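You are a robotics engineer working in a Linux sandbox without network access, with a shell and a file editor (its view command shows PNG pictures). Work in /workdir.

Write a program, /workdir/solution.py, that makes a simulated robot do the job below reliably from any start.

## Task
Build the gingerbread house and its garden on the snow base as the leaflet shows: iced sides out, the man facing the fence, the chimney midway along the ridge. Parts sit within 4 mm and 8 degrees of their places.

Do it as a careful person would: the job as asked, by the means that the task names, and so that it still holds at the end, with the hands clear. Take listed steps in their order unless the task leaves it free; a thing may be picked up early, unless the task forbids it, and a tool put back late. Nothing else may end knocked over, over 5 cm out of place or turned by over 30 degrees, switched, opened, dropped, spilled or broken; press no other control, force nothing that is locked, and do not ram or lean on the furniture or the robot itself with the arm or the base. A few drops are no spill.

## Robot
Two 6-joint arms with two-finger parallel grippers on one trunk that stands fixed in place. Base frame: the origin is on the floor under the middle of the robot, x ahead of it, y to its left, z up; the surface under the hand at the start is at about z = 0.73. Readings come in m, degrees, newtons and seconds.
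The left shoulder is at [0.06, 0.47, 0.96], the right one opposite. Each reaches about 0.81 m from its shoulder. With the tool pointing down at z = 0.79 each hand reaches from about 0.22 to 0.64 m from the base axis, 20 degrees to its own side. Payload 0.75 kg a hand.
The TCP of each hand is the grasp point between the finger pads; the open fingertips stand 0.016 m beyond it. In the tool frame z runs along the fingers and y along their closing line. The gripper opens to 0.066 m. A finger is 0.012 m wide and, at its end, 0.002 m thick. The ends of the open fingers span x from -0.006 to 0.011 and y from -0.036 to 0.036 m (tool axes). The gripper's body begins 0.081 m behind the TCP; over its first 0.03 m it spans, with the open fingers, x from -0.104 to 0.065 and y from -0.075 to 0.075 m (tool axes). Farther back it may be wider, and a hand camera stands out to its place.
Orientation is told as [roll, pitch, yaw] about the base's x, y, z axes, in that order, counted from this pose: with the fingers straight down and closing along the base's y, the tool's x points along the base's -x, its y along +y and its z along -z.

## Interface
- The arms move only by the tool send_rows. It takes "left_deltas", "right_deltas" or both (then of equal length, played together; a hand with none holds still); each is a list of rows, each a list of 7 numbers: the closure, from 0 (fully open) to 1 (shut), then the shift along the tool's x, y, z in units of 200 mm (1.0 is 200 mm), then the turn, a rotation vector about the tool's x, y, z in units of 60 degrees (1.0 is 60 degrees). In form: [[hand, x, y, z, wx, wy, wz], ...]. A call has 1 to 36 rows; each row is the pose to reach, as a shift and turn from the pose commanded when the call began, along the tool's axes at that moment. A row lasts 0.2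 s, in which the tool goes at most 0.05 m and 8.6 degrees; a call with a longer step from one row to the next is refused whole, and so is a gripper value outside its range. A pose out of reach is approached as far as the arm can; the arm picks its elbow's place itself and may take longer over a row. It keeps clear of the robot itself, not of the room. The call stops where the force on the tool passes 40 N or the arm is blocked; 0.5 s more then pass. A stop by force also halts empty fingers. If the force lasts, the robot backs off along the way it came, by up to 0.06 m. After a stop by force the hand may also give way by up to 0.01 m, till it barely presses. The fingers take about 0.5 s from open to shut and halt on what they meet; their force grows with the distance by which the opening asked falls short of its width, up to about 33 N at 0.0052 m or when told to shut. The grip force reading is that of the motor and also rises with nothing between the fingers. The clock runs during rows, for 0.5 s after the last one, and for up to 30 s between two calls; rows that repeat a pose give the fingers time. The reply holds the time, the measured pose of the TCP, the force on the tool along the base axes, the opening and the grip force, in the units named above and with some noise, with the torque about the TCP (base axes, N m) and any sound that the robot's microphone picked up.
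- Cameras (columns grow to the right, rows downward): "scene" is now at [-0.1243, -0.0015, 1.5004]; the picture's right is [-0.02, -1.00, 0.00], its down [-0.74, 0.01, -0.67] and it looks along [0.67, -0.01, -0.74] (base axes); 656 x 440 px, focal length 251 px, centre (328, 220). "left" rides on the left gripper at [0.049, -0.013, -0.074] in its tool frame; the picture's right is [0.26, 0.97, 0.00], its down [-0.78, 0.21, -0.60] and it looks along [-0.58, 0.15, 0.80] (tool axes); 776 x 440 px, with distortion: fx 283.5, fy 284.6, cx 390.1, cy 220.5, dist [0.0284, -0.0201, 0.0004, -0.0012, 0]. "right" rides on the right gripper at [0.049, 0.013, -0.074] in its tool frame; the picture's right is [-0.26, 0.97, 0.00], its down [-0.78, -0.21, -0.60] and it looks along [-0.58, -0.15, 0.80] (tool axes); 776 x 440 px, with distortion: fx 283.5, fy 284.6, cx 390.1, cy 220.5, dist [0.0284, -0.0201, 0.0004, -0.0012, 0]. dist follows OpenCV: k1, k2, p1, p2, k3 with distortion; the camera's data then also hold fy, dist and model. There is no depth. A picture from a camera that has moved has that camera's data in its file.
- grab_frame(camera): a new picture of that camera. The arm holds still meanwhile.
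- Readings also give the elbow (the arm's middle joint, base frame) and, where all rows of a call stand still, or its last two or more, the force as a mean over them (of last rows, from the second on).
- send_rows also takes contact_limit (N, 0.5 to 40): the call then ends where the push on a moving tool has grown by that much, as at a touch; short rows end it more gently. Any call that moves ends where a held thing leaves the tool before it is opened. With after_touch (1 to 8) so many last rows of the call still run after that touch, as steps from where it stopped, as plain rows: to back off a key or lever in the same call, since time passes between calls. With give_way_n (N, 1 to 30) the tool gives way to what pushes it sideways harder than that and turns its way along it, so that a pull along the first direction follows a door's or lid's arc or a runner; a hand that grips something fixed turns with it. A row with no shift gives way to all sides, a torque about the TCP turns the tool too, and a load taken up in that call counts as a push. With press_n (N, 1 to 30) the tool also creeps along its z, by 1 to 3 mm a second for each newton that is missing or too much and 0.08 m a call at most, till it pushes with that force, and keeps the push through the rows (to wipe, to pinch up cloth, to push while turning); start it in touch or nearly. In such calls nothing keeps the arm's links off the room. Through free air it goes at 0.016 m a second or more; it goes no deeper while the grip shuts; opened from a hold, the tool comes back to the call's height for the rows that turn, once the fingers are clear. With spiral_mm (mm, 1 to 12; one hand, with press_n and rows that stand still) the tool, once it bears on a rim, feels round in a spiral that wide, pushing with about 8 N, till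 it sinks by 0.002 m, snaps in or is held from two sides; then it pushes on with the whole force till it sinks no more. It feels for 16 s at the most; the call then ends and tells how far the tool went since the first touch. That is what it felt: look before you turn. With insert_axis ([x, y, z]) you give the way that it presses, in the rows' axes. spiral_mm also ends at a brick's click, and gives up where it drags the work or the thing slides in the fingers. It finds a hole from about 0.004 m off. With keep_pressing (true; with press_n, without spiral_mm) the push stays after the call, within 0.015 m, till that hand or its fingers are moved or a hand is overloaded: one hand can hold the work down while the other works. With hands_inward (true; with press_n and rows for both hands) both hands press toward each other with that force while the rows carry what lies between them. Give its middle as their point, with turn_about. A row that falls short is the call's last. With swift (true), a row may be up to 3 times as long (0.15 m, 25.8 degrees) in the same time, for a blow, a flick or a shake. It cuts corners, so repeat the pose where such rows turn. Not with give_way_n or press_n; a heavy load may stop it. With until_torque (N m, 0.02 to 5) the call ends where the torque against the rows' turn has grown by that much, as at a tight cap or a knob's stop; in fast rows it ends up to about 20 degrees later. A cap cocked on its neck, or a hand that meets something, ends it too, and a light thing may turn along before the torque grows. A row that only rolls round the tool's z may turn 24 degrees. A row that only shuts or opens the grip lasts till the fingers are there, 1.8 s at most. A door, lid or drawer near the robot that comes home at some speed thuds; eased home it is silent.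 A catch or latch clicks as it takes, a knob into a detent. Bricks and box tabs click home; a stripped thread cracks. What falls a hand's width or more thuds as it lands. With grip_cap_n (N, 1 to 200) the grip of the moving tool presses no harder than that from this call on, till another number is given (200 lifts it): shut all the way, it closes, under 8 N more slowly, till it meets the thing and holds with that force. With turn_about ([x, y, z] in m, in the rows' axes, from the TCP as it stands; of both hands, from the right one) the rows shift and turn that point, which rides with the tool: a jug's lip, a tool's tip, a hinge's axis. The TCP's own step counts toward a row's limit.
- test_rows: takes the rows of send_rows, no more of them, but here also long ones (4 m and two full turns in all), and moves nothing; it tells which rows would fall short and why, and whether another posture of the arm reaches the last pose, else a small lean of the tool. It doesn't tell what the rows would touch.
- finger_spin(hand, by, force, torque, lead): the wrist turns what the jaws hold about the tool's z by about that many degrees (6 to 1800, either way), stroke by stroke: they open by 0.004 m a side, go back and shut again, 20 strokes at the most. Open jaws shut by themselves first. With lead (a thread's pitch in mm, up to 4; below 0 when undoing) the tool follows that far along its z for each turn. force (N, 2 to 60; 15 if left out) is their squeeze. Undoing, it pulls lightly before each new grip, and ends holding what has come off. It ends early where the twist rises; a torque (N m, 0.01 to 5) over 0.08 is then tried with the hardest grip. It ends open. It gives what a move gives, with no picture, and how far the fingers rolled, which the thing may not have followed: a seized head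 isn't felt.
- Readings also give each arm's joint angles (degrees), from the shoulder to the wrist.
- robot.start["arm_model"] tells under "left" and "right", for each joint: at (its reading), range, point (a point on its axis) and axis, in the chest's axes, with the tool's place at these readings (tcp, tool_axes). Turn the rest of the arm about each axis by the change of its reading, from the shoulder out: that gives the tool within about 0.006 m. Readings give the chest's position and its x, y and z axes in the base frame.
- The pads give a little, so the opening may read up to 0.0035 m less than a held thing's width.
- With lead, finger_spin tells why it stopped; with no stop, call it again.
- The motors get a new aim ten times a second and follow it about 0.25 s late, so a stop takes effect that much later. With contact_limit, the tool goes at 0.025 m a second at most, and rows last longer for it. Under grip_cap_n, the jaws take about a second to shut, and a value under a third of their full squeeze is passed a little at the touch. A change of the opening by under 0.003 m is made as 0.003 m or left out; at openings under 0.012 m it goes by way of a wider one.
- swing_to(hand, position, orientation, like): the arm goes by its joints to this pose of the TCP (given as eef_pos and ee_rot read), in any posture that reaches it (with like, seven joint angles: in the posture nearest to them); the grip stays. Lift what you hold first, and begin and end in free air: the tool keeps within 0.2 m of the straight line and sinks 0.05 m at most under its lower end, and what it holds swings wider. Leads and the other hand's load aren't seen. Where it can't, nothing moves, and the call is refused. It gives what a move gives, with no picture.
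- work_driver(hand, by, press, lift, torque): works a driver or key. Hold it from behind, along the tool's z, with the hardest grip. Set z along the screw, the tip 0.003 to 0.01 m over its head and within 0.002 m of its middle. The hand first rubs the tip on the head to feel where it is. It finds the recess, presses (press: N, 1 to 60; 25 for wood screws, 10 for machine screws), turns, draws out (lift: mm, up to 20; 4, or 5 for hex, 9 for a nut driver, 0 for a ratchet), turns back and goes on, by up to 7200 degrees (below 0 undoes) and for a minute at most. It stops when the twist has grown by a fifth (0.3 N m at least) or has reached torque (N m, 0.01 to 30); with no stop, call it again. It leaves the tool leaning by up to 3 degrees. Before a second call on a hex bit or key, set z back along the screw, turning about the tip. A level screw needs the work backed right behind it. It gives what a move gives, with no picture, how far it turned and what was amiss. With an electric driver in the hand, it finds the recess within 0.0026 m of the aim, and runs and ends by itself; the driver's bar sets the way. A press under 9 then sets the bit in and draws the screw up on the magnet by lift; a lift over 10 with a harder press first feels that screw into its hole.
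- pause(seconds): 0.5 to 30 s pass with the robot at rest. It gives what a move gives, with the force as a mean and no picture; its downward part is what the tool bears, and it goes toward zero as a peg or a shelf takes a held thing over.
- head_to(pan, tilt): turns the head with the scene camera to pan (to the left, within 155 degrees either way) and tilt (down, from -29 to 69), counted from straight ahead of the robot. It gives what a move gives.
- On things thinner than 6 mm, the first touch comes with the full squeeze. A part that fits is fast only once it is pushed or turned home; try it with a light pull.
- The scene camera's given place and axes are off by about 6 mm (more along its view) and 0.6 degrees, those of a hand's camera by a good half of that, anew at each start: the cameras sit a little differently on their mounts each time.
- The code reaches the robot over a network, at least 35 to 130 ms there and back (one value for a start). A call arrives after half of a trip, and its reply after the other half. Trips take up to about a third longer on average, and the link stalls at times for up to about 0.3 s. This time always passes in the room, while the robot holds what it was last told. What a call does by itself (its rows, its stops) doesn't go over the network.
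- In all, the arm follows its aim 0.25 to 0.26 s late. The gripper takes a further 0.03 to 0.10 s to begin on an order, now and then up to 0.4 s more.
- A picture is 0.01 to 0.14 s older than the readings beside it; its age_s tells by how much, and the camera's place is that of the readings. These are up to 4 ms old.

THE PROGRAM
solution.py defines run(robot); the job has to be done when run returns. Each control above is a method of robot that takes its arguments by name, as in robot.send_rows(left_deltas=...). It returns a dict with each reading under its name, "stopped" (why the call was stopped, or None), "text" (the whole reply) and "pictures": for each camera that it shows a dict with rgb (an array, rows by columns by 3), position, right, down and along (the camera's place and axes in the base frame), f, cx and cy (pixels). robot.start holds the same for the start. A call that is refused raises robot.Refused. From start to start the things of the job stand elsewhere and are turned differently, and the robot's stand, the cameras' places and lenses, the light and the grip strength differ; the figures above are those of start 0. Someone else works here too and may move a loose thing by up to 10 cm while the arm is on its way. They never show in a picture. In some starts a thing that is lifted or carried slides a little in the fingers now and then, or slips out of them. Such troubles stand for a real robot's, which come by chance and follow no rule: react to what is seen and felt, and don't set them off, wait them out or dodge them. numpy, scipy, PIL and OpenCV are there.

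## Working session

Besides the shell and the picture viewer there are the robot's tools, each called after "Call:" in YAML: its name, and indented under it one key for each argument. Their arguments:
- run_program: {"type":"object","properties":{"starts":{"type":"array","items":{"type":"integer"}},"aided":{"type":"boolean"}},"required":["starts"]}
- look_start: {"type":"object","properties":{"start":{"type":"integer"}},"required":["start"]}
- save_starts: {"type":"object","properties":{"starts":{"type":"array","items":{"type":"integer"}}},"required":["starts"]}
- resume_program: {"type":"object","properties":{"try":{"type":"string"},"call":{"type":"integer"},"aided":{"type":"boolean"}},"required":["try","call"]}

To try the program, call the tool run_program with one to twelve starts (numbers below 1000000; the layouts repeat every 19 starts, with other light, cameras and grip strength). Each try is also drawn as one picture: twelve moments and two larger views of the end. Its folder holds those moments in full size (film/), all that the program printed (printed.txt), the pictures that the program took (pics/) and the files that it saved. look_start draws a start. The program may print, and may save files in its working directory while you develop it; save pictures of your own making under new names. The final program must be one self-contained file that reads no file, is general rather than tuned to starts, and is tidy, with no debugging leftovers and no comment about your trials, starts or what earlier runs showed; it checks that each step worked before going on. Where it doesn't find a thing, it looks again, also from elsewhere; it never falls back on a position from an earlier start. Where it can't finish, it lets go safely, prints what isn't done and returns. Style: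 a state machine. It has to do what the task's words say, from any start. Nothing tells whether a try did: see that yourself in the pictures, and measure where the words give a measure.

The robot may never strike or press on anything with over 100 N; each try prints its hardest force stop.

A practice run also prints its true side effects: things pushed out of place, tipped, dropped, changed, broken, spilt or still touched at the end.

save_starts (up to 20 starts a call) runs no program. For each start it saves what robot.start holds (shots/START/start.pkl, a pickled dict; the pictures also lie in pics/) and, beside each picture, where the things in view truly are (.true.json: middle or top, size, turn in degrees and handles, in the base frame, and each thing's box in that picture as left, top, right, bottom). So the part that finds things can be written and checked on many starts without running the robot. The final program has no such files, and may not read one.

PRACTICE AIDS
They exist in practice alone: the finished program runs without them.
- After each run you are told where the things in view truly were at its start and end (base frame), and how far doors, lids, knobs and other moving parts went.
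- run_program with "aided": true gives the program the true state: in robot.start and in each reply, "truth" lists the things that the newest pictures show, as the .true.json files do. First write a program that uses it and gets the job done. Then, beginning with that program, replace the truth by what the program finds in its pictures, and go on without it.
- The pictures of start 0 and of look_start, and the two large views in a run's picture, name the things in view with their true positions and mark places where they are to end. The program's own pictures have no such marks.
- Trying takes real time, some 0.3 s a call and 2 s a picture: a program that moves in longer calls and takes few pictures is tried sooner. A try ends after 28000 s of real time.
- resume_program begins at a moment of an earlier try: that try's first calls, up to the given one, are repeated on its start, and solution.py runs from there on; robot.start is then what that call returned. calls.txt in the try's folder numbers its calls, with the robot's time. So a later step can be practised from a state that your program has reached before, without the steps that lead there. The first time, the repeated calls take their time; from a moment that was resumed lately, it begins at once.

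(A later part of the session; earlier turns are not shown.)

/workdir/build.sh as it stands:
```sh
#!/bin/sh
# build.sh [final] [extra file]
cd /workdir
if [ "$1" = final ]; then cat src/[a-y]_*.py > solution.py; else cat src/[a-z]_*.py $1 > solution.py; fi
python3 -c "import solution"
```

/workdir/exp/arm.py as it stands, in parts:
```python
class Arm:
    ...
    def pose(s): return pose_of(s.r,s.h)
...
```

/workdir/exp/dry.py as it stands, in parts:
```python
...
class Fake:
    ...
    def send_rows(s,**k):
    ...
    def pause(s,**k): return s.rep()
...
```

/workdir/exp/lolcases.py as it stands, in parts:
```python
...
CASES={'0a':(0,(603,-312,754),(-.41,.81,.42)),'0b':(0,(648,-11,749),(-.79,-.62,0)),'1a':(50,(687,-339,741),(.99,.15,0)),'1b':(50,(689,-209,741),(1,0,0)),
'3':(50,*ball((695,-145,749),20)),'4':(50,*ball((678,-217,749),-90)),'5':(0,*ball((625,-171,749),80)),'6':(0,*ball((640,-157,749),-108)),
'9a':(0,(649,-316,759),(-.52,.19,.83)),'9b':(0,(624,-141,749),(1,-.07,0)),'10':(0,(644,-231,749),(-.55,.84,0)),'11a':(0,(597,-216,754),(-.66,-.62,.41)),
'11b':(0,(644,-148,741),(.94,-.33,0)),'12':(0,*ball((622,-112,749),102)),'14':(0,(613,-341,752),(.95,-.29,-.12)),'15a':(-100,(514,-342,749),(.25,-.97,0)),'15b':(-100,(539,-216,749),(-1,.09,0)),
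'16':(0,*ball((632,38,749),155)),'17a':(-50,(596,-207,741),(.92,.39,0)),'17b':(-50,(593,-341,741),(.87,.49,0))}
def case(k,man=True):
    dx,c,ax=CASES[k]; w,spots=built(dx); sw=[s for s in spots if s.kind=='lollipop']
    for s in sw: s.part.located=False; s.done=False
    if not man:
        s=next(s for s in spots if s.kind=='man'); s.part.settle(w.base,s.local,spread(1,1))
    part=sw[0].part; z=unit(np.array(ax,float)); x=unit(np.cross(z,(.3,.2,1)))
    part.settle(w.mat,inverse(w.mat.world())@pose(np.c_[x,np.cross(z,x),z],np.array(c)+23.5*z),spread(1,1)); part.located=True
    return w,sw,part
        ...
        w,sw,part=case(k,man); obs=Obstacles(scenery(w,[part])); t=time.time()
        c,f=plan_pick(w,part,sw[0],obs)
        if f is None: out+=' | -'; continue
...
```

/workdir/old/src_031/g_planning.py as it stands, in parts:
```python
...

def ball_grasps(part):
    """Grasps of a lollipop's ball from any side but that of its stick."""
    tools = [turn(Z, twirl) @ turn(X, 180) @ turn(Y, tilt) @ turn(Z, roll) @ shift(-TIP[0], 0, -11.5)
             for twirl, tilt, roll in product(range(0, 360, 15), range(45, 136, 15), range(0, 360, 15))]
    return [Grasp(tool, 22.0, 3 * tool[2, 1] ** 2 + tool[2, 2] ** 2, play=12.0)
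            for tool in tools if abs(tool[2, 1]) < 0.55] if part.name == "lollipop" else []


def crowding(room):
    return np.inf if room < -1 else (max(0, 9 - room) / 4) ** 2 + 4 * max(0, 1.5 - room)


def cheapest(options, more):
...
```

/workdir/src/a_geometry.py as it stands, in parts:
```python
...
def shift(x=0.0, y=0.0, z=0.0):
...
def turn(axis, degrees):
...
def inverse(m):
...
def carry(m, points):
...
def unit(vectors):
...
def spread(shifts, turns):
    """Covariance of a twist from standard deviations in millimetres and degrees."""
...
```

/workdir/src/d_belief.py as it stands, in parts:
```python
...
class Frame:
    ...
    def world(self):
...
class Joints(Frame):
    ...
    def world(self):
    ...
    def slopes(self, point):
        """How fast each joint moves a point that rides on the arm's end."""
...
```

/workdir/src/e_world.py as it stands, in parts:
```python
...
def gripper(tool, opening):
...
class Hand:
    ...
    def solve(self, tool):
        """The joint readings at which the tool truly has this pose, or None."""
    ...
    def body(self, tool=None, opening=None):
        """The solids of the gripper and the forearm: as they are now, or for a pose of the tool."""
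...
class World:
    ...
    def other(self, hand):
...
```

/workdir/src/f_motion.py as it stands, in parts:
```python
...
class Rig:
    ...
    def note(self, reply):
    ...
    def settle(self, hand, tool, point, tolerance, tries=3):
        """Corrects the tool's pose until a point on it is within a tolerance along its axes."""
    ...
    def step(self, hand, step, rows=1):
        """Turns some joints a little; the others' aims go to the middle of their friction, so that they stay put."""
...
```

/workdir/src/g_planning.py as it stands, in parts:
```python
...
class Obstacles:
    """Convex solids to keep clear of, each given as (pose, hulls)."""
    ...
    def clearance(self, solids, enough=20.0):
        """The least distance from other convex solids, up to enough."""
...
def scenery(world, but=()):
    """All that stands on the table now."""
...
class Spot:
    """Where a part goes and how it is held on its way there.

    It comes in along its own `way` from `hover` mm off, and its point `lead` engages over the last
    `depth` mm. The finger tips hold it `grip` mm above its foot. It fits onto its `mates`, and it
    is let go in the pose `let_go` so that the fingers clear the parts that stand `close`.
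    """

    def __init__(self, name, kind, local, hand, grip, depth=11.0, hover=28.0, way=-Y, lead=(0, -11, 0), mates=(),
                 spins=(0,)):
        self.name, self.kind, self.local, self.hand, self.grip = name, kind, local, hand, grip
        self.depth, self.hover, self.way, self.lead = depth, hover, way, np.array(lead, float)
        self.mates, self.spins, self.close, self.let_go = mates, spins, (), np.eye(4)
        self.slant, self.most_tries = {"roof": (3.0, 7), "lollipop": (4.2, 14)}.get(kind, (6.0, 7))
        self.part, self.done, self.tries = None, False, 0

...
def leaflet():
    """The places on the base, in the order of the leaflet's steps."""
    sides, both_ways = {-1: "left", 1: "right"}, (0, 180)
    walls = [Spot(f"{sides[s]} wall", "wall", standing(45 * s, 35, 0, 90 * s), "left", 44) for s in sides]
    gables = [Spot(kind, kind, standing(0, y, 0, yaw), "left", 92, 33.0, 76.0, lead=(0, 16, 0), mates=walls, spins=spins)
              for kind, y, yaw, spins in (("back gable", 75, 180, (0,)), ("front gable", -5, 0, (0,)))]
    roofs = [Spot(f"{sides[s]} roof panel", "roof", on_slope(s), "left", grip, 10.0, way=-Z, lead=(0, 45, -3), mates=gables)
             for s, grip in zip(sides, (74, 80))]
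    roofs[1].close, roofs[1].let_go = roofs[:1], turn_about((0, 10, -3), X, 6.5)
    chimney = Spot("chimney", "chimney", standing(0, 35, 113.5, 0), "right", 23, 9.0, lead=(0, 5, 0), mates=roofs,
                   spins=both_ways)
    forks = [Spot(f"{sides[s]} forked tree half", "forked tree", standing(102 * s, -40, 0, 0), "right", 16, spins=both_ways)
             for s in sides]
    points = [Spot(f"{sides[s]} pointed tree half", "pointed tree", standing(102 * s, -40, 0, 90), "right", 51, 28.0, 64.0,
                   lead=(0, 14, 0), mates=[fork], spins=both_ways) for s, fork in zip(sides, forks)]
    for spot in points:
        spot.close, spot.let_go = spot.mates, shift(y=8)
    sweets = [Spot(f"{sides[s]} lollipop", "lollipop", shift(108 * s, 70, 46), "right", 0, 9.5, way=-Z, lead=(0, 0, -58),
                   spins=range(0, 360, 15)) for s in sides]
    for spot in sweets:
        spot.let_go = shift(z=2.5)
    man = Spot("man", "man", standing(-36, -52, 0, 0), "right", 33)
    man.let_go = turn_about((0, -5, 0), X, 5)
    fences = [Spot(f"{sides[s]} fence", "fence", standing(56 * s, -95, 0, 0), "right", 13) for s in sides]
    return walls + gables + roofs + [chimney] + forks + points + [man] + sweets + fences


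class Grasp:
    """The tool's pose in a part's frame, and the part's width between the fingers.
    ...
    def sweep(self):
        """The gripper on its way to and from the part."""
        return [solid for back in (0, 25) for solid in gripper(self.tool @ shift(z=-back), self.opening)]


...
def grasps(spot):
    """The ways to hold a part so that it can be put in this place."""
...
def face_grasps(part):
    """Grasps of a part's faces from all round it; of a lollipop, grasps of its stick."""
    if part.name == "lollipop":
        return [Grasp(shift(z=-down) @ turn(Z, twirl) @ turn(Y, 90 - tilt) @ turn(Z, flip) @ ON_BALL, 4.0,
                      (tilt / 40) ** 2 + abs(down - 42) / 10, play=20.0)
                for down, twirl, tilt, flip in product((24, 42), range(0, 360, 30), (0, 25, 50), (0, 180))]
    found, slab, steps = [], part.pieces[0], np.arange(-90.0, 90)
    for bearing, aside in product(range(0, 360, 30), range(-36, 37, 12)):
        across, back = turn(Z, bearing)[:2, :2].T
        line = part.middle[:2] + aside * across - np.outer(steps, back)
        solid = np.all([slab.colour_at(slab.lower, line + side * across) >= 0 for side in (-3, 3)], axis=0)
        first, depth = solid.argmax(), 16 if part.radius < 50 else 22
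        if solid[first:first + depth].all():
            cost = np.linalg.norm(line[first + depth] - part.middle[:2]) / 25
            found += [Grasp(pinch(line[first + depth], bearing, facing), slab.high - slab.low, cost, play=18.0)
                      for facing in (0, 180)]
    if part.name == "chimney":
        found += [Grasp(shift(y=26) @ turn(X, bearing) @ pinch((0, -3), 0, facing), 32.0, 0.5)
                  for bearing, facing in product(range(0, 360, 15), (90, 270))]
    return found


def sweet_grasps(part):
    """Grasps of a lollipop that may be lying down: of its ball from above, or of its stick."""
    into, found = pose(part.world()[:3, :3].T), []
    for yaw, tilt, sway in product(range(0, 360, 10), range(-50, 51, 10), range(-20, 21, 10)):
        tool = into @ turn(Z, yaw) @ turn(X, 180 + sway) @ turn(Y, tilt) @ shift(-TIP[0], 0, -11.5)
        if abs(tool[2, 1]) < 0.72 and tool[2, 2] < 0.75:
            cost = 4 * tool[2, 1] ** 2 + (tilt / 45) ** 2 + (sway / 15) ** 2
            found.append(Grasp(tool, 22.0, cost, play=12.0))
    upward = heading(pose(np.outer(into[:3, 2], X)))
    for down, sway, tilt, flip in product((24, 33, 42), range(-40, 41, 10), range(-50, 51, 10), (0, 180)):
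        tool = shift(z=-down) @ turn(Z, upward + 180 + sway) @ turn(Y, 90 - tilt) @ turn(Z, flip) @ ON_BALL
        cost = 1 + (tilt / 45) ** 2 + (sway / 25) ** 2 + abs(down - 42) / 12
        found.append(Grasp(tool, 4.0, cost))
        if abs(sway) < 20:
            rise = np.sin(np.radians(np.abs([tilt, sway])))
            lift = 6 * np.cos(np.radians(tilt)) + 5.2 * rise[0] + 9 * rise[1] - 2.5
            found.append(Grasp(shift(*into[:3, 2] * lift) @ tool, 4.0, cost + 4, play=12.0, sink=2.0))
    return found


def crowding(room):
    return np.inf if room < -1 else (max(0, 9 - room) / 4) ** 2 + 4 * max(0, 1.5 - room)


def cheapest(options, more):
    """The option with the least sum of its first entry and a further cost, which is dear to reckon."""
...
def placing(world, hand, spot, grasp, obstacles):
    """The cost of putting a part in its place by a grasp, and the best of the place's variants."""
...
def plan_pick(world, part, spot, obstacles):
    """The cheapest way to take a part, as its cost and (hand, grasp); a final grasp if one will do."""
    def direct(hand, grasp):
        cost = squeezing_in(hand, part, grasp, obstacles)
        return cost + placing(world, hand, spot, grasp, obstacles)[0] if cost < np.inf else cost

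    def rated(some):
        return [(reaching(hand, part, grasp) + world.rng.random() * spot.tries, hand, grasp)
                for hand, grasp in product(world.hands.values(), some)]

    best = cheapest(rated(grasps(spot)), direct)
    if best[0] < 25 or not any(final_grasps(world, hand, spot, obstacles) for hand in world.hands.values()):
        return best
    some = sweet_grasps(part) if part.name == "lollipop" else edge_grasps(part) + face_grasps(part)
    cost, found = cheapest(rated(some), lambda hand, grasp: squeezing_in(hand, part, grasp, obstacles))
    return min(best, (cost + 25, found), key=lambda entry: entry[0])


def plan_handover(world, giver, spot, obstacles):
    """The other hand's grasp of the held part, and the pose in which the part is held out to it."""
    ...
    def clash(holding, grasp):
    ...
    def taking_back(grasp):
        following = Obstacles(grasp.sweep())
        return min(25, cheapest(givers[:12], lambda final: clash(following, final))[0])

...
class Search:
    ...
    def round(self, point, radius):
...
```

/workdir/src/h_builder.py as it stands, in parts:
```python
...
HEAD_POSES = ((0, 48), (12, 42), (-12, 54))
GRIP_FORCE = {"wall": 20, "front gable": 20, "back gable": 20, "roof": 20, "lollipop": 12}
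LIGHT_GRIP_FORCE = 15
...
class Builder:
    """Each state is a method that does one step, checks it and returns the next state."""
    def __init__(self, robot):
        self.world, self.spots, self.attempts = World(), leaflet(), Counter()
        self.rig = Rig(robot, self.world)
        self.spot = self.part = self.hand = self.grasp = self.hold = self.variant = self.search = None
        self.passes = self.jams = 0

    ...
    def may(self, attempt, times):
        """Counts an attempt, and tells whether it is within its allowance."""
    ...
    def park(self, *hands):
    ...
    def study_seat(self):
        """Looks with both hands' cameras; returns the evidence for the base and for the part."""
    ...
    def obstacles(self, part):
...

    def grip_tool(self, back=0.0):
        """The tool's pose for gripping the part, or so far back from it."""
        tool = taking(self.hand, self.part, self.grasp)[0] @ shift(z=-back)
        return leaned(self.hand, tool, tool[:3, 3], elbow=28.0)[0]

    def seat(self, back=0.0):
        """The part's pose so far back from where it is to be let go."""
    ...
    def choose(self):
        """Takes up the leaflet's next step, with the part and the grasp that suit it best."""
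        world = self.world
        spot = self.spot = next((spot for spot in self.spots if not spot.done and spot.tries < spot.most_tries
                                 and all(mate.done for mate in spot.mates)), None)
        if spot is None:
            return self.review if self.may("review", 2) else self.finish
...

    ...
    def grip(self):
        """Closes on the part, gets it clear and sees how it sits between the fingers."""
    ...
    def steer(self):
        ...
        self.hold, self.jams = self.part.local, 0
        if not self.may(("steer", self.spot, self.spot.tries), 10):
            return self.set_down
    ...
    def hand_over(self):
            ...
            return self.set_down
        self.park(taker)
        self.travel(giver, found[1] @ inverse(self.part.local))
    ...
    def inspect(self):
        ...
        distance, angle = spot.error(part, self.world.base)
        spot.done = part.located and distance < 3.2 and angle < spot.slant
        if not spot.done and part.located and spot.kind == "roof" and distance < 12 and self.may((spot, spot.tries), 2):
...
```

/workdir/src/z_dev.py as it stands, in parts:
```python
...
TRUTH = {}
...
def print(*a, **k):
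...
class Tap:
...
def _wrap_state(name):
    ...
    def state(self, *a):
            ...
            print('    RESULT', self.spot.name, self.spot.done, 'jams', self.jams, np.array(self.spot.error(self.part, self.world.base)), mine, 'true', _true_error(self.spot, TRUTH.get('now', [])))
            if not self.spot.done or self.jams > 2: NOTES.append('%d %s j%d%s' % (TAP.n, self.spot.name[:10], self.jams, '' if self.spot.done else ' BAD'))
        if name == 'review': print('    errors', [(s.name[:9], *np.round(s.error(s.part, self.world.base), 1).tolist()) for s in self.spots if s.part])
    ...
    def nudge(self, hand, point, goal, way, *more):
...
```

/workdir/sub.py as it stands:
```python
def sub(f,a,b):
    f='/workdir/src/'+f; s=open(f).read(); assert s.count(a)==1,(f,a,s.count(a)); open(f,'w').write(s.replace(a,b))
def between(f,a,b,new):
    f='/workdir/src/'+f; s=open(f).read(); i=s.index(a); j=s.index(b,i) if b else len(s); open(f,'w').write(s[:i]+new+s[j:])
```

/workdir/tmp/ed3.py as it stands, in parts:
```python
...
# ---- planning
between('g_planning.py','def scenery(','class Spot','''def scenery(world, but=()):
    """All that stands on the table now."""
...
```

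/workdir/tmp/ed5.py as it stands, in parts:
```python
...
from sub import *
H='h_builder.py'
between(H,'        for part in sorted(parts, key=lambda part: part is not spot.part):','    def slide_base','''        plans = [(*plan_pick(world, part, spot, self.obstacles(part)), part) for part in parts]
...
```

Call:
resume_program:
  try: "034_start9"
  call: 569

```text
start 9: the program ran to its end; ended at 888 s after 0 calls; force stops 0; side effects: house pop broken; house pop is still touched; picture: runs/040_start9/film.png
truly, at the start (base frame, m): snow base middle [0.5, 0.067, 0.746], turned 6.0 degrees; gingerbread side wall middle [0.357, 0.335, 0.776], turned -90.0 degrees; gingerbread side wall middle [0.409, 0.335, 0.776], turned -90.0 degrees; gingerbread front gable middle [0.617, 0.335, 0.797], turned -90.0 degrees; gingerbread back gable middle [0.565, 0.335, 0.797], turned -90.0 degrees; gingerbread roof panel middle [0.461, 0.335, 0.784], turned -90.0 degrees; gingerbread roof panel middle [0.513, 0.335, 0.784], turned -90.0 degrees; gingerbread chimney middle [0.567, -0.325, 0.773], turned -90.0 degrees; forked tree half middle [0.432, -0.235, 0.771], turned -90.0 degrees; pointed tree half middle [0.497, -0.235, 0.774], turned -90.0 degrees; forked tree half middle [0.432, -0.325, 0.771], turned -90.0 degrees; pointed tree half middle [0.497, -0.325, 0.774], turned -90.0 degrees; gingerbread fence middle [0.367, -0.231, 0.76], turned -90.0 degrees; gingerbread fence middle [0.367, -0.329, 0.76], turned -90.0 degrees; gingerbread man middle [0.562, -0.223, 0.771], turned -90.0 degrees; red lollipop middle [0.649, -0.316, 0.759], turned 101.0 degrees
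truly, at the end (base frame, m): snow base middle [0.44, -0.002, 0.746], turned -41.0 degrees; gingerbread side wall middle [0.428, 0.054, 0.782], turned -131.0 degrees; gingerbread side wall middle [0.496, -0.005, 0.782], turned 50.0 degrees; gingerbread front gable middle [0.436, -0.006, 0.813], turned -41.0 degrees; gingerbread back gable middle [0.487, 0.055, 0.813], turned 140.0 degrees; gingerbread roof panel middle [0.434, 0.049, 0.841], turned -131.0 degrees; gingerbread roof panel middle [0.489, 0.001, 0.841], turned 49.0 degrees; gingerbread chimney middle [0.462, 0.025, 0.89], turned -41.0 degrees; forked tree half middle [0.492, -0.099, 0.776], turned -41.0 degrees; pointed tree half middle [0.491, -0.098, 0.79], turned -131.0 degrees; gingerbread fence middle [0.367, -0.232, 0.76], turned -90.0 degrees; gingerbread fence middle [0.367, -0.33, 0.76], turned -90.0 degrees; gingerbread man middle [0.379, -0.019, 0.777], turned -41.0 degrees; red lollipop middle [0.403, 0.121, 0.777], turned -1.0 degrees; red lollipop middle [0.397, -0.128, 0.9], turned 35.0 degrees; gingerbread board middle [0.487, 0.034, 0.749], turned -90.0 degrees
```

```bash
cd /workdir && cat > solution.py <<'EOF'
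def run(robot):
    def go(w, n=1, **k):
        r = robot.send_rows(left_deltas=[[1 - w / 66, 0, 0, 0, 0, 0, 0]] * n, **k)
        return '%.1f/%.0f' % (r['left_opening'] * 1000, r['left_gripper_force'])
    go(20, grip_cap_n=200)
    for w in (3, 2.5, 2.5, 2, 2, 2):
        print(w, go(16), go(w), go(w, 3), end=' | ')
    go(16)
EOF
```

```text
(no output)
```

Call:
resume_program:
  try: "034_start9"
  call: 568

```text
start 9: the program ran to its end; ended at 909 s after 20 calls; force stops 0; side effects: house pop broken; house pop is still touched; picture: runs/041_start9/film.png
truly, at the start (base frame, m): snow base middle [0.5, 0.067, 0.746], turned 6.0 degrees; gingerbread side wall middle [0.357, 0.335, 0.776], turned -90.0 degrees; gingerbread side wall middle [0.409, 0.335, 0.776], turned -90.0 degrees; gingerbread front gable middle [0.617, 0.335, 0.797], turned -90.0 degrees; gingerbread back gable middle [0.565, 0.335, 0.797], turned -90.0 degrees; gingerbread roof panel middle [0.461, 0.335, 0.784], turned -90.0 degrees; gingerbread roof panel middle [0.513, 0.335, 0.784], turned -90.0 degrees; gingerbread chimney middle [0.567, -0.325, 0.773], turned -90.0 degrees; forked tree half middle [0.432, -0.235, 0.771], turned -90.0 degrees; pointed tree half middle [0.497, -0.235, 0.774], turned -90.0 degrees; forked tree half middle [0.432, -0.325, 0.771], turned -90.0 degrees; pointed tree half middle [0.497, -0.325, 0.774], turned -90.0 degrees; gingerbread fence middle [0.367, -0.231, 0.76], turned -90.0 degrees; gingerbread fence middle [0.367, -0.329, 0.76], turned -90.0 degrees; gingerbread man middle [0.562, -0.223, 0.771], turned -90.0 degrees; red lollipop middle [0.649, -0.316, 0.759], turned 101.0 degrees
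truly, at the end (base frame, m): snow base middle [0.44, -0.002, 0.746], turned -41.0 degrees; gingerbread side wall middle [0.428, 0.054, 0.782], turned -131.0 degrees; gingerbread side wall middle [0.496, -0.005, 0.782], turned 50.0 degrees; gingerbread front gable middle [0.436, -0.006, 0.813], turned -41.0 degrees; gingerbread back gable middle [0.487, 0.055, 0.813], turned 140.0 degrees; gingerbread roof panel middle [0.434, 0.049, 0.841], turned -131.0 degrees; gingerbread roof panel middle [0.489, 0.001, 0.841], turned 49.0 degrees; gingerbread chimney middle [0.462, 0.025, 0.89], turned -41.0 degrees; forked tree half middle [0.492, -0.099, 0.776], turned -41.0 degrees; pointed tree half middle [0.491, -0.098, 0.79], turned -131.0 degrees; gingerbread fence middle [0.367, -0.232, 0.76], turned -90.0 degrees; gingerbread fence middle [0.367, -0.33, 0.76], turned -90.0 degrees; gingerbread man middle [0.379, -0.019, 0.777], turned -41.0 degrees; red lollipop middle [0.403, 0.121, 0.777], turned -1.0 degrees; red lollipop middle [0.399, -0.127, 0.902], turned 35.0 degrees; gingerbread board middle [0.487, 0.034, 0.749], turned -90.0 degrees
3 15.6/0 2.7/26 3.3/2 | 2.5 16.5/0 2.1/27 2.1/27 | 2.5 16.2/0 3.3/2 3.3/3 | 2 16.2/0 2.1/26 2.1/27 | 2 16.2/0 2.1/27 2.1/27 | 2 16.2/0 2.1/27 2.1/27 |
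```

```bash
cd /workdir
cat > tmp/t.py <<'EOF'
import pickle,numpy as np,collections,glob
D=collections.defaultdict(list)
for f in sorted(glob.glob('/workdir/runs/034*/log.pkl')+glob.glob('/workdir/runs/018*/log.pkl')):
    L=pickle.load(open(f,'rb')); C=L['calls']; st=L['states']
    for n,c in enumerate(C):
        if 'grip_cap_n' in c[1]:
            k=[x for x in c[1] if x.endswith('deltas')][0]; h=k[:-7]
            spot=[x for x in st if x[2]<=n][-1][1].replace('left ','').replace('right ','')
            nxt=[d[2] for d in C[n:n+6] if h+'_opening' in d[2]][:2]
            if c[2][h+'_opening']<.012: D[f[14:17],spot,round(66*(1-c[1][k][0][0]),1)].append('%.1f/%d>%d'%(c[2][h+'_opening']*1000,c[2][h+'_gripper_force'],nxt[-1][h+'_gripper_force']))
for k,v in D.items():
    if 'tree' in k[1] or 'man' in k[1] or 'fence' in k[1]: print(k,' '.join(v))
EOF
python3 tmp/t.py; grep -n -i "tree\|broken" runs/012_start*/printed.txt | grep -i "broke" | head
```

```text
('018', 'forked tree half', 0.0) 6.0/17>16 5.7/16>15 6.0/16>16 4.9/16>16 4.9/16>16 6.0/17>16 6.0/22>23 6.0/16>15 6.3/19>19 6.0/12>12 6.1/22>23 4.9/15>15 4.9/14>14 4.6/16>16 4.6/16>16 4.6/16>16 4.6/16>16 4.6/16>16 4.2/16>16 4.2/32>17 4.2/17>17 4.4/16>16 4.2/17>16 4.4/16>16 4.4/16>16 4.6/13>12 4.2/16>16 4.4/16>17 4.2/15>17 4.2/16>16 3.8/20>17 4.2/13>13 4.0/16>16 4.2/16>16 4.2/15>14 4.2/16>16 4.2/16>16 4.2/16>16 4.0/16>16 4.2/17>17 4.0/14>14 4.2/12>12 4.2/16>16 4.0/16>17 4.4/13>12 0.0/25>0 5.9/26>15 5.6/15>15 5.6/15>15
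('018', 'pointed tree half', 0.0) 5.4/15>16 6.0/16>16 6.0/16>15 5.7/16>16 6.2/17>17 5.9/16>16 6.0/13>13 6.0/13>13 5.3/14>14 5.3/16>15 5.8/16>16
('018', 'man', 0.0) 6.3/28>28 6.2/18>17 6.2/27>27 6.6/13>13 6.7/14>13 6.5/18>19
('018', 'fence', 0.0) 6.0/17>17 6.0/17>17 6.0/16>17 6.0/17>17 5.9/17>17 5.9/17>17 6.0/13>13 6.0/13>13 6.1/12>13 6.1/15>16 5.8/17>16 5.8/16>16
('034', 'forked tree half', 3.0) 5.7/16>16 6.0/17>16 6.0/16>17 6.0/16>16 6.1/16>16 6.1/16>17 6.0/17>16 6.1/17>17 6.1/16>14 5.7/15>15 5.7/16>16 5.7/15>15
('034', 'pointed tree half', 3.0) 6.0/17>16 6.0/16>16 6.0/16>16 6.0/17>16 5.9/16>16 5.2/11>12 5.8/17>16 5.8/16>15 5.5/11>12 5.3/12>12 5.3/11>12 5.1/11>12 5.7/24>16 6.0/16>16
('034', 'man', 3.0) 6.6/29>28 6.2/29>29 6.2/28>28 6.3/29>29 6.3/28>28 6.3/22>23
('034', 'fence', 3.0) 6.0/17>17 6.0/17>17 5.7/30>13 6.0/14>14 5.9/17>17 6.0/14>14 6.0/17>17 6.0/17>17 6.1/16>16 6.1/13>13 6.0/16>16 6.0/17>14
```

```bash
cd /workdir && cat > tmp/e.py <<'EOF'
from sub import *
between('g_planning.py','def sweet_grasps','def crowding','''def ball_grasps(part):
    """Grasps of a lollipop's ball from above, however it lies. Its stick would break in a grip."""
    into, found = pose(part.world()[:3, :3].T), []
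    for yaw, tilt, sway, depth in product(range(0, 360, 10), range(-50, 51, 10), range(-30, 31, 10), (4.5, 2.5)):
        tool = into @ turn(Z, yaw) @ turn(X, 180 + sway) @ turn(Y, tilt) @ shift(z=depth) @ shift(*-TIP)
        if abs(tool[2, 1]) < 0.72 and tool[2, 2] < 0.75:
            cost = 4 * tool[2, 1] ** 2 + (tilt / 45) ** 2 + (sway / 15) ** 2 + 4.5 - depth
            found.append(Grasp(tool, 22.0, cost, play=2.5 * depth + 2))
    return found


''')
sub('g_planning.py','sweet_grasps(part) if','ball_grasps(part) if')
between('g_planning.py','    """Grasps of a part\'s faces from all round it','    found, slab, steps','''    """Grasps of a part's faces, or of a lollipop's band, from all round."""
    if part.name == "lollipop":
        return [Grasp(turn(Z, twirl) @ turn(X, 180) @ turn(Y, tilt) @ shift(z=4) @ shift(*-TIP), 22.0, 0.5, play=12.0)
                for twirl, tilt in product(range(0, 360, 15), range(-120, 121, 15))]
''')
EOF
python3 tmp/e.py; ./build.sh; cat >> exp/lolcases.py <<'EOF'
def chain_of(k):
    w,sw,part=case(k,False); obs=Obstacles(scenery(w,[part])); out=k
    c,f=plan_pick(w,part,sw[1],obs)
    if f is None: return out+' -'
    h,g=f; T=part.world()@g.tool
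    out+=' %s %.0f tilt%.0f el%.0f room%.1f'%(h.name[0],c,np.degrees(np.arccos(-T[2,2])),np.degrees(h.solve(T)[2]),obs.clearance(h.body(T,g.opening),9))
    for _ in range(4):
        out+=' [%s band%.0f el%.0f]'%(h.name[0],np.degrees(np.arcsin(g.tool[2,1])),np.degrees(np.arccos(-g.tool[2,2])))
        if g.final and placing(w,h,sw[1],g,obs)[1] is not None: return out+' OK'
        for o in w.hands.values(): o.held=None
        h.held,h.grasp=part,g; part.settle(h.tool,inverse(g.tool),spread(1,1)); t=time.time()
        f=plan_handover(w,h,sw[1],obs)
        if f is None: return out+' STUCK'
        out+=' room%.1f %.0fs'%(Obstacles(gripper(g.tool,22)).clearance(f[0].sweep(),15),time.time()-t)
        g,h=f[0],w.other(h)
    return out
EOF
cat > exp/lolchain.py <<'EOF'
from exp.lolcases import *
for k in sys.argv[1:] or CASES: print(chain_of(k),flush=True)
EOF
time python3 exp/lolchain.py
```

```text
0a r 4 tilt36 el51 room3.0 [r band0 el30] OK
0b r 39 tilt51 el51 room2.7 [r band22 el41] room2.3 2s [l band0 el120] room3.7 2s [r band0 el30] OK
1a r 35 tilt22 el39 room1.6 [r band28 el112] room4.5 2s [l band0 el45] room4.3 2s [r band0 el120] room4.7 2s [l band0 el15] room8.5 2s
1b r 48 tilt41 el50 room-0.9 [r band-39 el125] room2.9 3s [l band0 el105] room0.1 2s [r band0 el40] OK
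3 r 33 tilt41 el45 room4.5 [r band0 el130] room6.2 2s [l band0 el0] room9.3 2s [r band0 el120] room6.0 2s [l band0 el0] room9.3 2s
4 r 39 tilt22 el37 room1.4 [r band9 el77] room-0.5 1s [l band0 el15] room8.5 2s [r band0 el120] room5.2 2s [l band0 el0] room9.3 2s
5 r 27 tilt30 el58 room4.5 [r band20 el118] room5.7 3s [l band0 el15] room8.1 2s [r band0 el120] room5.2 3s [l band0 el0] room9.3 2s
6 r 28 tilt30 el53 room4.5 [r band-22 el62] room1.4 2s [l band0 el120] room3.7 2s [r band0 el30] OK
9a r 4 tilt6 el48 room2.7 [r band0 el30] OK
9b r 28 tilt31 el52 room5.7 [r band-24 el113] room4.4 3s [l band0 el30] room4.2 2s [r band0 el120] room5.2 3s [l band0 el0] room9.3 2s
10 r 31 tilt22 el52 room1.9 [r band-33 el101] room4.3 2s [l band0 el30] room7.3 2s [r band0 el120] room6.0 3s [l band0 el0] room9.3 2s
11a r 5 tilt16 el73 room3.5 [r band0 el50] OK
11b r 30 tilt40 el56 room4.2 [r band-29 el124] room6.6 3s [l band0 el30] room4.9 2s [r band0 el120] room5.2 2s [l band0 el0] room9.3 2s
12 r 30 tilt40 el59 room4.2 [r band42 el119] room-2.7 3s [l band0 el120] room3.7 1s [r band0 el30] OK
14 r 30 tilt14 el52 room2.4 [r band40 el96] room-1.1 2s [l band0 el120] room3.7 2s [r band0 el30] OK
15a r 30 tilt20 el71 room3.4 [r band46 el76] room3.6 2s [l band0 el120] room3.7 2s [r band0 el30] OK
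15b r 29 tilt10 el83 room1.5 [r band5 el80] STUCK
16 l 36 tilt41 el43 room3.0 [l band5 el49] room2.7 2s [r band0 el120] room6.0 2s [l band0 el0] room9.3 2s [r band0 el120] room6.0 2s
17a r 26 tilt20 el60 room5.0 [r band3 el110] room3.9 2s [l band0 el0] room9.3 2s [r band0 el120] room6.0 2s [l band0 el0] room9.3 2s
17b r 28 tilt0 el52 room6.5 [r band-39 el90] room-1.4 2s [l band0 el120] room3.7 2s [r band0 el30] OK
real	2m14.401s
user	2m13.929s
sys	0m0.048s
```

```bash
cd /workdir && cat > tmp/e.py <<'EOF'
from sub import *
sub('g_planning.py','range(0, 360, 15), range(-120, 121, 15))]','range(0, 360, 15), range(120, 241, 15))]')
sub('g_planning.py','cheapest(givers[:12]','cheapest(givers[:24]')
sub('g_planning.py','or of a lollipop\'s band, from all round.','or of a lollipop\'s band from the side of its stick.')
EOF
python3 tmp/e.py; ./build.sh; time python3 exp/lolchain.py
```

```text
0a r 4 tilt36 el51 room3.0 [r band0 el30] OK
0b r 39 tilt51 el51 room2.7 [r band22 el41] room5.2 2s [l band0 el180] room9.7 2s [r band0 el30] OK
1a r 35 tilt22 el39 room1.6 [r band28 el112] room-1.9 1s [l band0 el165] room8.4 2s [r band0 el40] OK
1b r 48 tilt41 el50 room-0.9 [r band-39 el125] room-2.6 1s [l band0 el135] room4.8 2s [r band0 el40] OK
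3 r 33 tilt41 el45 room4.5 [r band0 el130] STUCK
4 r 39 tilt22 el37 room1.4 [r band9 el77] room2.3 2s [l band0 el180] room9.6 2s [r band0 el40] OK
5 r 27 tilt30 el58 room4.5 [r band20 el118] STUCK
6 r 28 tilt30 el53 room4.5 [r band-22 el62] room5.0 2s [l band0 el150] room7.0 2s [r band0 el30] OK
9a r 4 tilt6 el48 room2.7 [r band0 el30] OK
9b r 28 tilt31 el52 room5.7 [r band-24 el113] STUCK
10 r 31 tilt22 el52 room1.9 [r band-33 el101] room0.4 2s [l band0 el150] room7.0 2s [r band0 el30] OK
11a r 5 tilt16 el73 room3.5 [r band0 el50] OK
11b r 30 tilt40 el56 room4.2 [r band-29 el124] STUCK
12 r 30 tilt40 el59 room4.2 [r band42 el119] room-2.4 2s [l band0 el150] room7.0 2s [r band0 el30] OK
14 r 30 tilt14 el52 room2.4 [r band40 el96] room3.5 2s [l band0 el150] room4.9 2s [r band0 el30] OK
15a r 30 tilt20 el71 room3.4 [r band46 el76] room4.5 2s [l band0 el135] room5.1 2s [r band0 el30] OK
15b r 29 tilt10 el83 room1.5 [r band5 el80] room4.1 2s [l band0 el180] room9.7 2s [r band0 el30] OK
16 l 36 tilt41 el43 room3.0 [l band5 el49] room3.7 2s [r band0 el150] STUCK
17a r 26 tilt20 el60 room5.0 [r band3 el110] STUCK
17b r 28 tilt0 el52 room6.5 [r band-39 el90] room2.2 2s [l band0 el150] room4.9 2s [r band0 el30] OK
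real	1m19.898s
user	1m18.976s
sys	0m0.067s
```

```bash
cd /workdir && cat > tmp/e.py <<'EOF'
from sub import *
sub('g_planning.py','''        """The gripper on its way to and from the part."""
        return [solid for back in (0, 25) for solid in gripper(self.tool @ shift(z=-back), self.opening)]
''','''        """The gripper on the part, and on its way to and from it."""
        return [solid for back, opening in ((0, self.width), (0, self.opening), (25, self.opening))
                for solid in gripper(self.tool @ shift(z=-back), opening)]
''')
sub('g_planning.py','''    is let go in the pose `let_go` so that the fingers clear the parts that stand `close`.
''','''    is let go in the pose `let_go` so that the fingers clear the parts that stand `close`. One hand
    may put it in one of the `stopovers` for the other to take it from there.
''')
sub('g_planning.py','''        self.mates, self.spins, self.close, self.let_go = mates, spins, (), np.eye(4)
''','''        self.mates, self.spins, self.close, self.stopovers, self.let_go = mates, spins, (), (), np.eye(4)
''')
sub('g_planning.py','''spins=range(0, 360, 15)) for s in sides]
''','''spins=range(0, 360, 15)) for s in (1, -1)]
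    sweets[0].stopovers = sweets[1:]
''')
sub('h_builder.py','''        self.spot = self.part = self.hand = self.grasp = self.hold = self.variant = self.search = None
''','''        self.wanted = self.spot = self.part = self.hand = self.grasp = self.hold = self.variant = self.search = None
''')
sub('h_builder.py','''    def grip_tool(self''','''    def targets(self):
        """The place that is to be filled, and the free ones where its part may stop over."""
        return [self.wanted] + [spot for spot in self.wanted.stopovers if not spot.done]

    def grip_tool(self''')
sub('h_builder.py','''        spot = self.spot = next((spot for spot in self.spots if not spot.done and spot.tries < spot.most_tries
                                 and all(mate.done for mate in spot.mates)), None)
''','''        due = (spot for spot in self.spots if not spot.done and all(mate.done for mate in spot.mates))
        spot = self.spot = self.wanted = next((spot for spot in due if spot.tries < spot.most_tries), None)
''')
between('h_builder.py','''        if not self.may(("steer"''','''        self.park(taker)''','''        if not self.may(("steer", self.wanted, self.wanted.tries), 10):
            return self.set_down
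        hold = Grasp(inverse(self.hold), hand.grasp.width, 0.0)
        for spot in self.targets() if hand.grasp.final else ():
            self.variant = placing(self.world, hand, spot, hold, self.obstacles(self.part))[1]
            if self.variant is not None:
                self.spot = spot
                return self.bring
        return self.hand_over if self.passes < 6 else self.set_down

    def hand_over(self):
        """Holds the part out to the other hand, for a better grasp."""
        giver, taker = self.hand, self.world.other(self.hand)
        self.passes += 1
        plans = (plan_handover(self.world, giver, spot, self.obstacles(self.part)) for spot in self.targets())
        found = next(filter(None, plans), None)
        if found is None:
            return self.set_down
''')
sub('h_builder.py','''spot.done = part.located and distance < 3.2 and angle < spot.slant''','''spot.done = spot is self.wanted and part.located and distance < 3.2 and angle < spot.slant''')
sub('h_builder.py','''"lollipop": 12}''','''"lollipop": 12}''')
sub('g_planning.py','''        return min(25, cheapest(givers[:24], lambda final: clash(following, final))[0])
''','''        cost = cheapest(givers[:24], lambda final: clash(following, final))[0]
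        return cost if part.name == "lollipop" else min(25, cost)
''')
EOF
python3 tmp/e.py; ./build.sh
python3 - <<'EOF'
import re
s=open('/workdir/exp/lolcases.py').read()
s=s.replace("c,f=plan_pick(w,part,sw[1],obs)","c,f=plan_pick(w,part,sw[0],obs)").replace("if g.final and placing(w,h,sw[1],g,obs)[1] is not None: return out+' OK'","for s in sw:\n            if g.final and placing(w,h,s,g,obs)[1] is not None: return out+' OK '+s.name[:5]").replace("f=plan_handover(w,h,sw[1],obs)","f=plan_handover(w,h,sw[0],obs) or plan_handover(w,h,sw[1],obs)")
open('/workdir/exp/lolcases.py','w').write(s)
EOF
time python3 exp/lolchain.py
```

```text
0a r 4 tilt36 el51 room3.0 [r band0 el30] OK right
0b r 39 tilt51 el51 room2.7 [r band22 el41] room5.2 2s [l band0 el180] room4.6 2s [r band0 el30] OK right
1a r 35 tilt22 el39 room1.6 [r band28 el112] room3.2 3s [l band0 el10] OK left 
1b r 48 tilt41 el50 room-0.9 [r band-39 el125] room4.5 3s [l band0 el50] OK left 
3 r 33 tilt41 el45 room4.5 [r band0 el130] room4.0 3s [l band0 el10] OK left 
4 r 39 tilt22 el37 room1.4 [r band9 el77] room3.9 2s [l band0 el180] room3.9 2s [r band0 el40] OK right
5 r 27 tilt30 el58 room4.5 [r band20 el118] room3.4 3s [l band0 el30] OK left 
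6 r 28 tilt30 el53 room4.5 [r band-22 el62] room4.3 2s [l band0 el150] room4.1 2s [r band0 el30] OK right
9a r 4 tilt6 el48 room2.7 [r band0 el30] OK right
9b r 28 tilt31 el52 room5.7 [r band-24 el113] room3.6 3s [l band0 el10] OK left 
10 r 31 tilt22 el52 room1.9 [r band-33 el101] room4.0 3s [l band0 el40] OK left 
11a r 5 tilt16 el73 room3.5 [r band0 el50] OK right
11b r 30 tilt40 el56 room4.2 [r band-29 el124] room3.8 4s [l band0 el30] OK left 
12 r 30 tilt40 el59 room4.2 [r band42 el119] room3.8 3s [l band0 el40] OK left 
14 r 30 tilt14 el52 room2.4 [r band40 el96] room3.2 2s [l band0 el150] room3.6 2s [r band0 el30] OK right
15a r 30 tilt20 el71 room3.4 [r band46 el76] room3.6 2s [l band0 el150] room4.1 2s [r band0 el30] OK right
15b r 29 tilt10 el83 room1.5 [r band5 el80] room4.1 2s [l band0 el180] room4.1 2s [r band0 el30] OK right
16 l 36 tilt41 el43 room3.0 [l band5 el49] room4.5 4s [r band0 el180] room6.5 4s [l band0 el0] OK left 
17a r 26 tilt20 el60 room5.0 [r band3 el110] room3.4 3s [l band0 el0] OK left 
17b r 28 tilt0 el52 room6.5 [r band-39 el90] room2.7 2s [l band0 el150] room4.1 2s [r band0 el30] OK right
real	1m35.601s
user	1m34.593s
sys	0m0.063s
```

```bash
cd /workdir && cat > exp/x_fact.py <<'EOF'
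def dev_setup(b):
    import json
    for s in b.spots:
        if s.kind != 'lollipop': s.tries = 99
    sw = [s for s in b.spots if s.kind == 'lollipop']
    for s in sw: s.stopovers = ()
    rng = np.random.default_rng(int(abs(TAP.start['left_eef_pos'][0] * 1e4 + TAP.start['right_ee_rot'][1] * 770 + TAP.start['pictures']['scene']['rgb'].mean() * 1e3)))
    F = {}; count = [0]; out = open('trials.txt', 'w')
    old_choose, old_inspect = Builder.choose, Builder.inspect
    def choose(b):
        global ON_BALL
        F.clear(); F.update(deep=int(rng.integers(2)), h=float(rng.choice([1.5, 4.5, 8])), soft=int(rng.integers(2)), pause=int(rng.integers(2)), small=int(rng.integers(2)), off=float(rng.choice([-1.1, 0, 0, 1.1])))
        ON_BALL = shift(-TIP[0], 0, -3 if F['deep'] else -10); GRIP_FORCE['lollipop'] = 5 if F['soft'] else 12
        for k, s in enumerate(sw):
            s.let_go, s.depth, s.hover = shift(z=F['h']), 12 - F['h'], 30 - F['h']
            s.tries = 0
            s.done = k != count[0] % 2
            if s.done and s.part is None: s.done, s.tries = False, 99
        for k in list(b.attempts):
            if isinstance(k, tuple) and k[0] != 'slide': del b.attempts[k]
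        return old_choose(b)
    def insert(b):
        hand, rig = b.hand, b.rig
        across = unit(hand.tool.world()[:3, 0] * (1, 1, 0))
        goal = b.seat()[:3, 3] + across * F['off']; ball = b.part.local[:3, 3]
        for _ in range(5):
            left = (carry(hand.tool.world(), ball) - goal)[2]
            if left < 1.0: break
            arc = hand.joints.slopes(goal)[:, 1]
            rig.step(hand, np.eye(6)[1] * min(left, 3.0) / np.linalg.norm(arc), 4)
            rig.nudge(hand, ball, b.seat()[:3, 3], [Z], 0.8)
        b.study_seat()
        rig.nudge(hand, b.part.local[:3, 3], b.seat()[:3, 3] + across * F['off'], [Z])
        if F['pause']: rig.note(TAP.pause(seconds=2.5))
        B = inverse(b.world.base.world() @ b.spot.local); T = (B @ hand.tool.world())[:3, 0]
        R = turn(Z, -np.degrees(np.arctan2(T[1], T[0]))) @ B; held = b.part.local
        L = R @ hand.tool.world() @ held
        def true():
            t = [t for t in TRUTH['now'] if 'lolli' in t['name'] and np.linalg.norm(np.array(t['centre']) * 1000 - carry(inverse(B), (0, 0, -23))) < 15]
            return t[0]['tilt'] if t else -1
        F.update(spot=b.spot.name[0], hand=hand.name[0], ball=L[:3, 3].round(2).tolist(), tip=carry(L, (0, 0, -58))[:2].round(2).tolist(), az=round(np.degrees(np.arctan2(T[1], T[0]))),
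                 tilt=round(np.degrees(np.arccos(-hand.tool.world()[2, 2]))), inhand=held[:3, 3].round(1).tolist(), opening=round(hand.opening, 1), t0=true(), n=TAP.n)
        hand.held = None
        rig.grip(hand, 25.5 if F['small'] else 36)
        F.update(hop=(R @ hand.tool.world() @ held - L)[:3, 3].round(2).tolist(), t1=true(), R=R)
        hand.held = b.part
        return b.release
    def inspect(b):
        r = old_inspect(b)
        if 'R' in F:
            M = F.pop('R') @ b.part.world()
            F.update(lean=np.degrees(M[:2, 2]).round(1).tolist(), seen=bool(b.part.located))
            builtins.print(json.dumps(F), file=out, flush=True)
        count[0] += 1
        return r
    Builder.choose, Builder.insert, Builder.inspect = choose, insert, inspect
MAX_CALLS = 1150
PARTIAL = True
EOF
sed -i 's/if not self.spot.done or self.jams > 2: NOTES/if (not self.spot.done or self.jams > 2) and not globals().get("PARTIAL"): NOTES/' src/z_dev.py
./build.sh exp/x_fact.py; sed -i 's/MAX_CALLS = 1150/MAX_CALLS = 170/' solution.py
```

```text
(no output)
```

Call:
run_program:
  starts: [2]
  aided: true

```text
start 2: the program ran to its end; ended at 291 s after 184 calls; force stops 0; side effects: none; picture: runs/042_start2/film.png
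truly, at the start (base frame, m): snow base middle [0.449, -0.002, 0.746], turned -117.0 degrees; gingerbread side wall middle [0.357, 0.335, 0.776], turned -90.0 degrees; gingerbread side wall middle [0.409, 0.335, 0.776], turned -90.0 degrees; gingerbread front gable middle [0.617, 0.335, 0.797], turned -90.0 degrees; gingerbread back gable middle [0.565, 0.335, 0.797], turned -90.0 degrees; gingerbread roof panel middle [0.461, 0.335, 0.784], turned -90.0 degrees; gingerbread roof panel middle [0.513, 0.335, 0.784], turned -90.0 degrees; gingerbread chimney middle [0.567, -0.325, 0.773], turned -90.0 degrees; forked tree half middle [0.432, -0.235, 0.771], turned -90.0 degrees; pointed tree half middle [0.497, -0.235, 0.774], turned -90.0 degrees; forked tree half middle [0.432, -0.325, 0.771], turned -90.0 degrees; pointed tree half middle [0.497, -0.325, 0.774], turned -90.0 degrees; gingerbread fence middle [0.367, -0.231, 0.76], turned -90.0 degrees; gingerbread fence middle [0.367, -0.329, 0.76], turned -90.0 degrees; gingerbread man middle [0.562, -0.223, 0.771], turned -90.0 degrees; red lollipop middle [0.629, -0.315, 0.772], turned -90.0 degrees
truly, at the end (base frame, m): snow base middle [0.422, -0.002, 0.746], turned -37.0 degrees; gingerbread side wall middle [0.356, 0.335, 0.776], turned -90.0 degrees; gingerbread side wall middle [0.408, 0.334, 0.776], turned -90.0 degrees; gingerbread front gable middle [0.616, 0.333, 0.797], turned -90.0 degrees; gingerbread back gable middle [0.564, 0.333, 0.797], turned -90.0 degrees; gingerbread roof panel middle [0.46, 0.334, 0.784], turned -90.0 degrees; gingerbread roof panel middle [0.512, 0.334, 0.784], turned -90.0 degrees; gingerbread chimney middle [0.562, -0.327, 0.773], turned -90.0 degrees; forked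 tree half middle [0.428, -0.236, 0.771], turned -90.0 degrees; pointed tree half middle [0.493, -0.236, 0.774], turned -90.0 degrees; forked tree half middle [0.427, -0.326, 0.771], turned -90.0 degrees; pointed tree half middle [0.492, -0.326, 0.774], turned -90.0 degrees; gingerbread fence middle [0.363, -0.231, 0.76], turned -90.0 degrees; gingerbread fence middle [0.362, -0.329, 0.76], turned -90.0 degrees; gingerbread man middle [0.558, -0.225, 0.771], turned -90.0 degrees; red lollipop middle [0.376, 0.121, 0.777], turned 29.0 degrees
NOTES 183 not done: right lollipop
OFF [] calls 184 t 291.1 real 494 cpu 36
```

```bash
cd /workdir && cat runs/042_start2/trials.txt
```

```text
{"deep": 1, "h": 1.5, "soft": 0, "pause": 1, "small": 1, "off": 1.1, "spot": "r", "hand": "r", "ball": [0.83, -0.34, 1.16], "tip": [1.45, -0.24], "az": -105, "tilt": 29, "inhand": [2.6, -0.3, 4.4], "opening": 19.5, "t0": -1, "n": 94, "hop": [1.8, 0.27, -0.86], "t1": -1, "lean": [1.9, -0.8], "seen": true}
{"deep": 0, "h": 1.5, "soft": 1, "pause": 1, "small": 0, "off": 0.0, "spot": "l", "hand": "r", "ball": [-0.36, -0.17, 0.36], "tip": [-0.48, -0.05], "az": -80, "tilt": 31, "inhand": [3.3, -0.1, 8.3], "opening": 20.7, "t0": 0, "n": 138, "hop": [1.72, 0.44, -1.07], "t1": 6, "lean": [-0.6, -6.9], "seen": true}
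```

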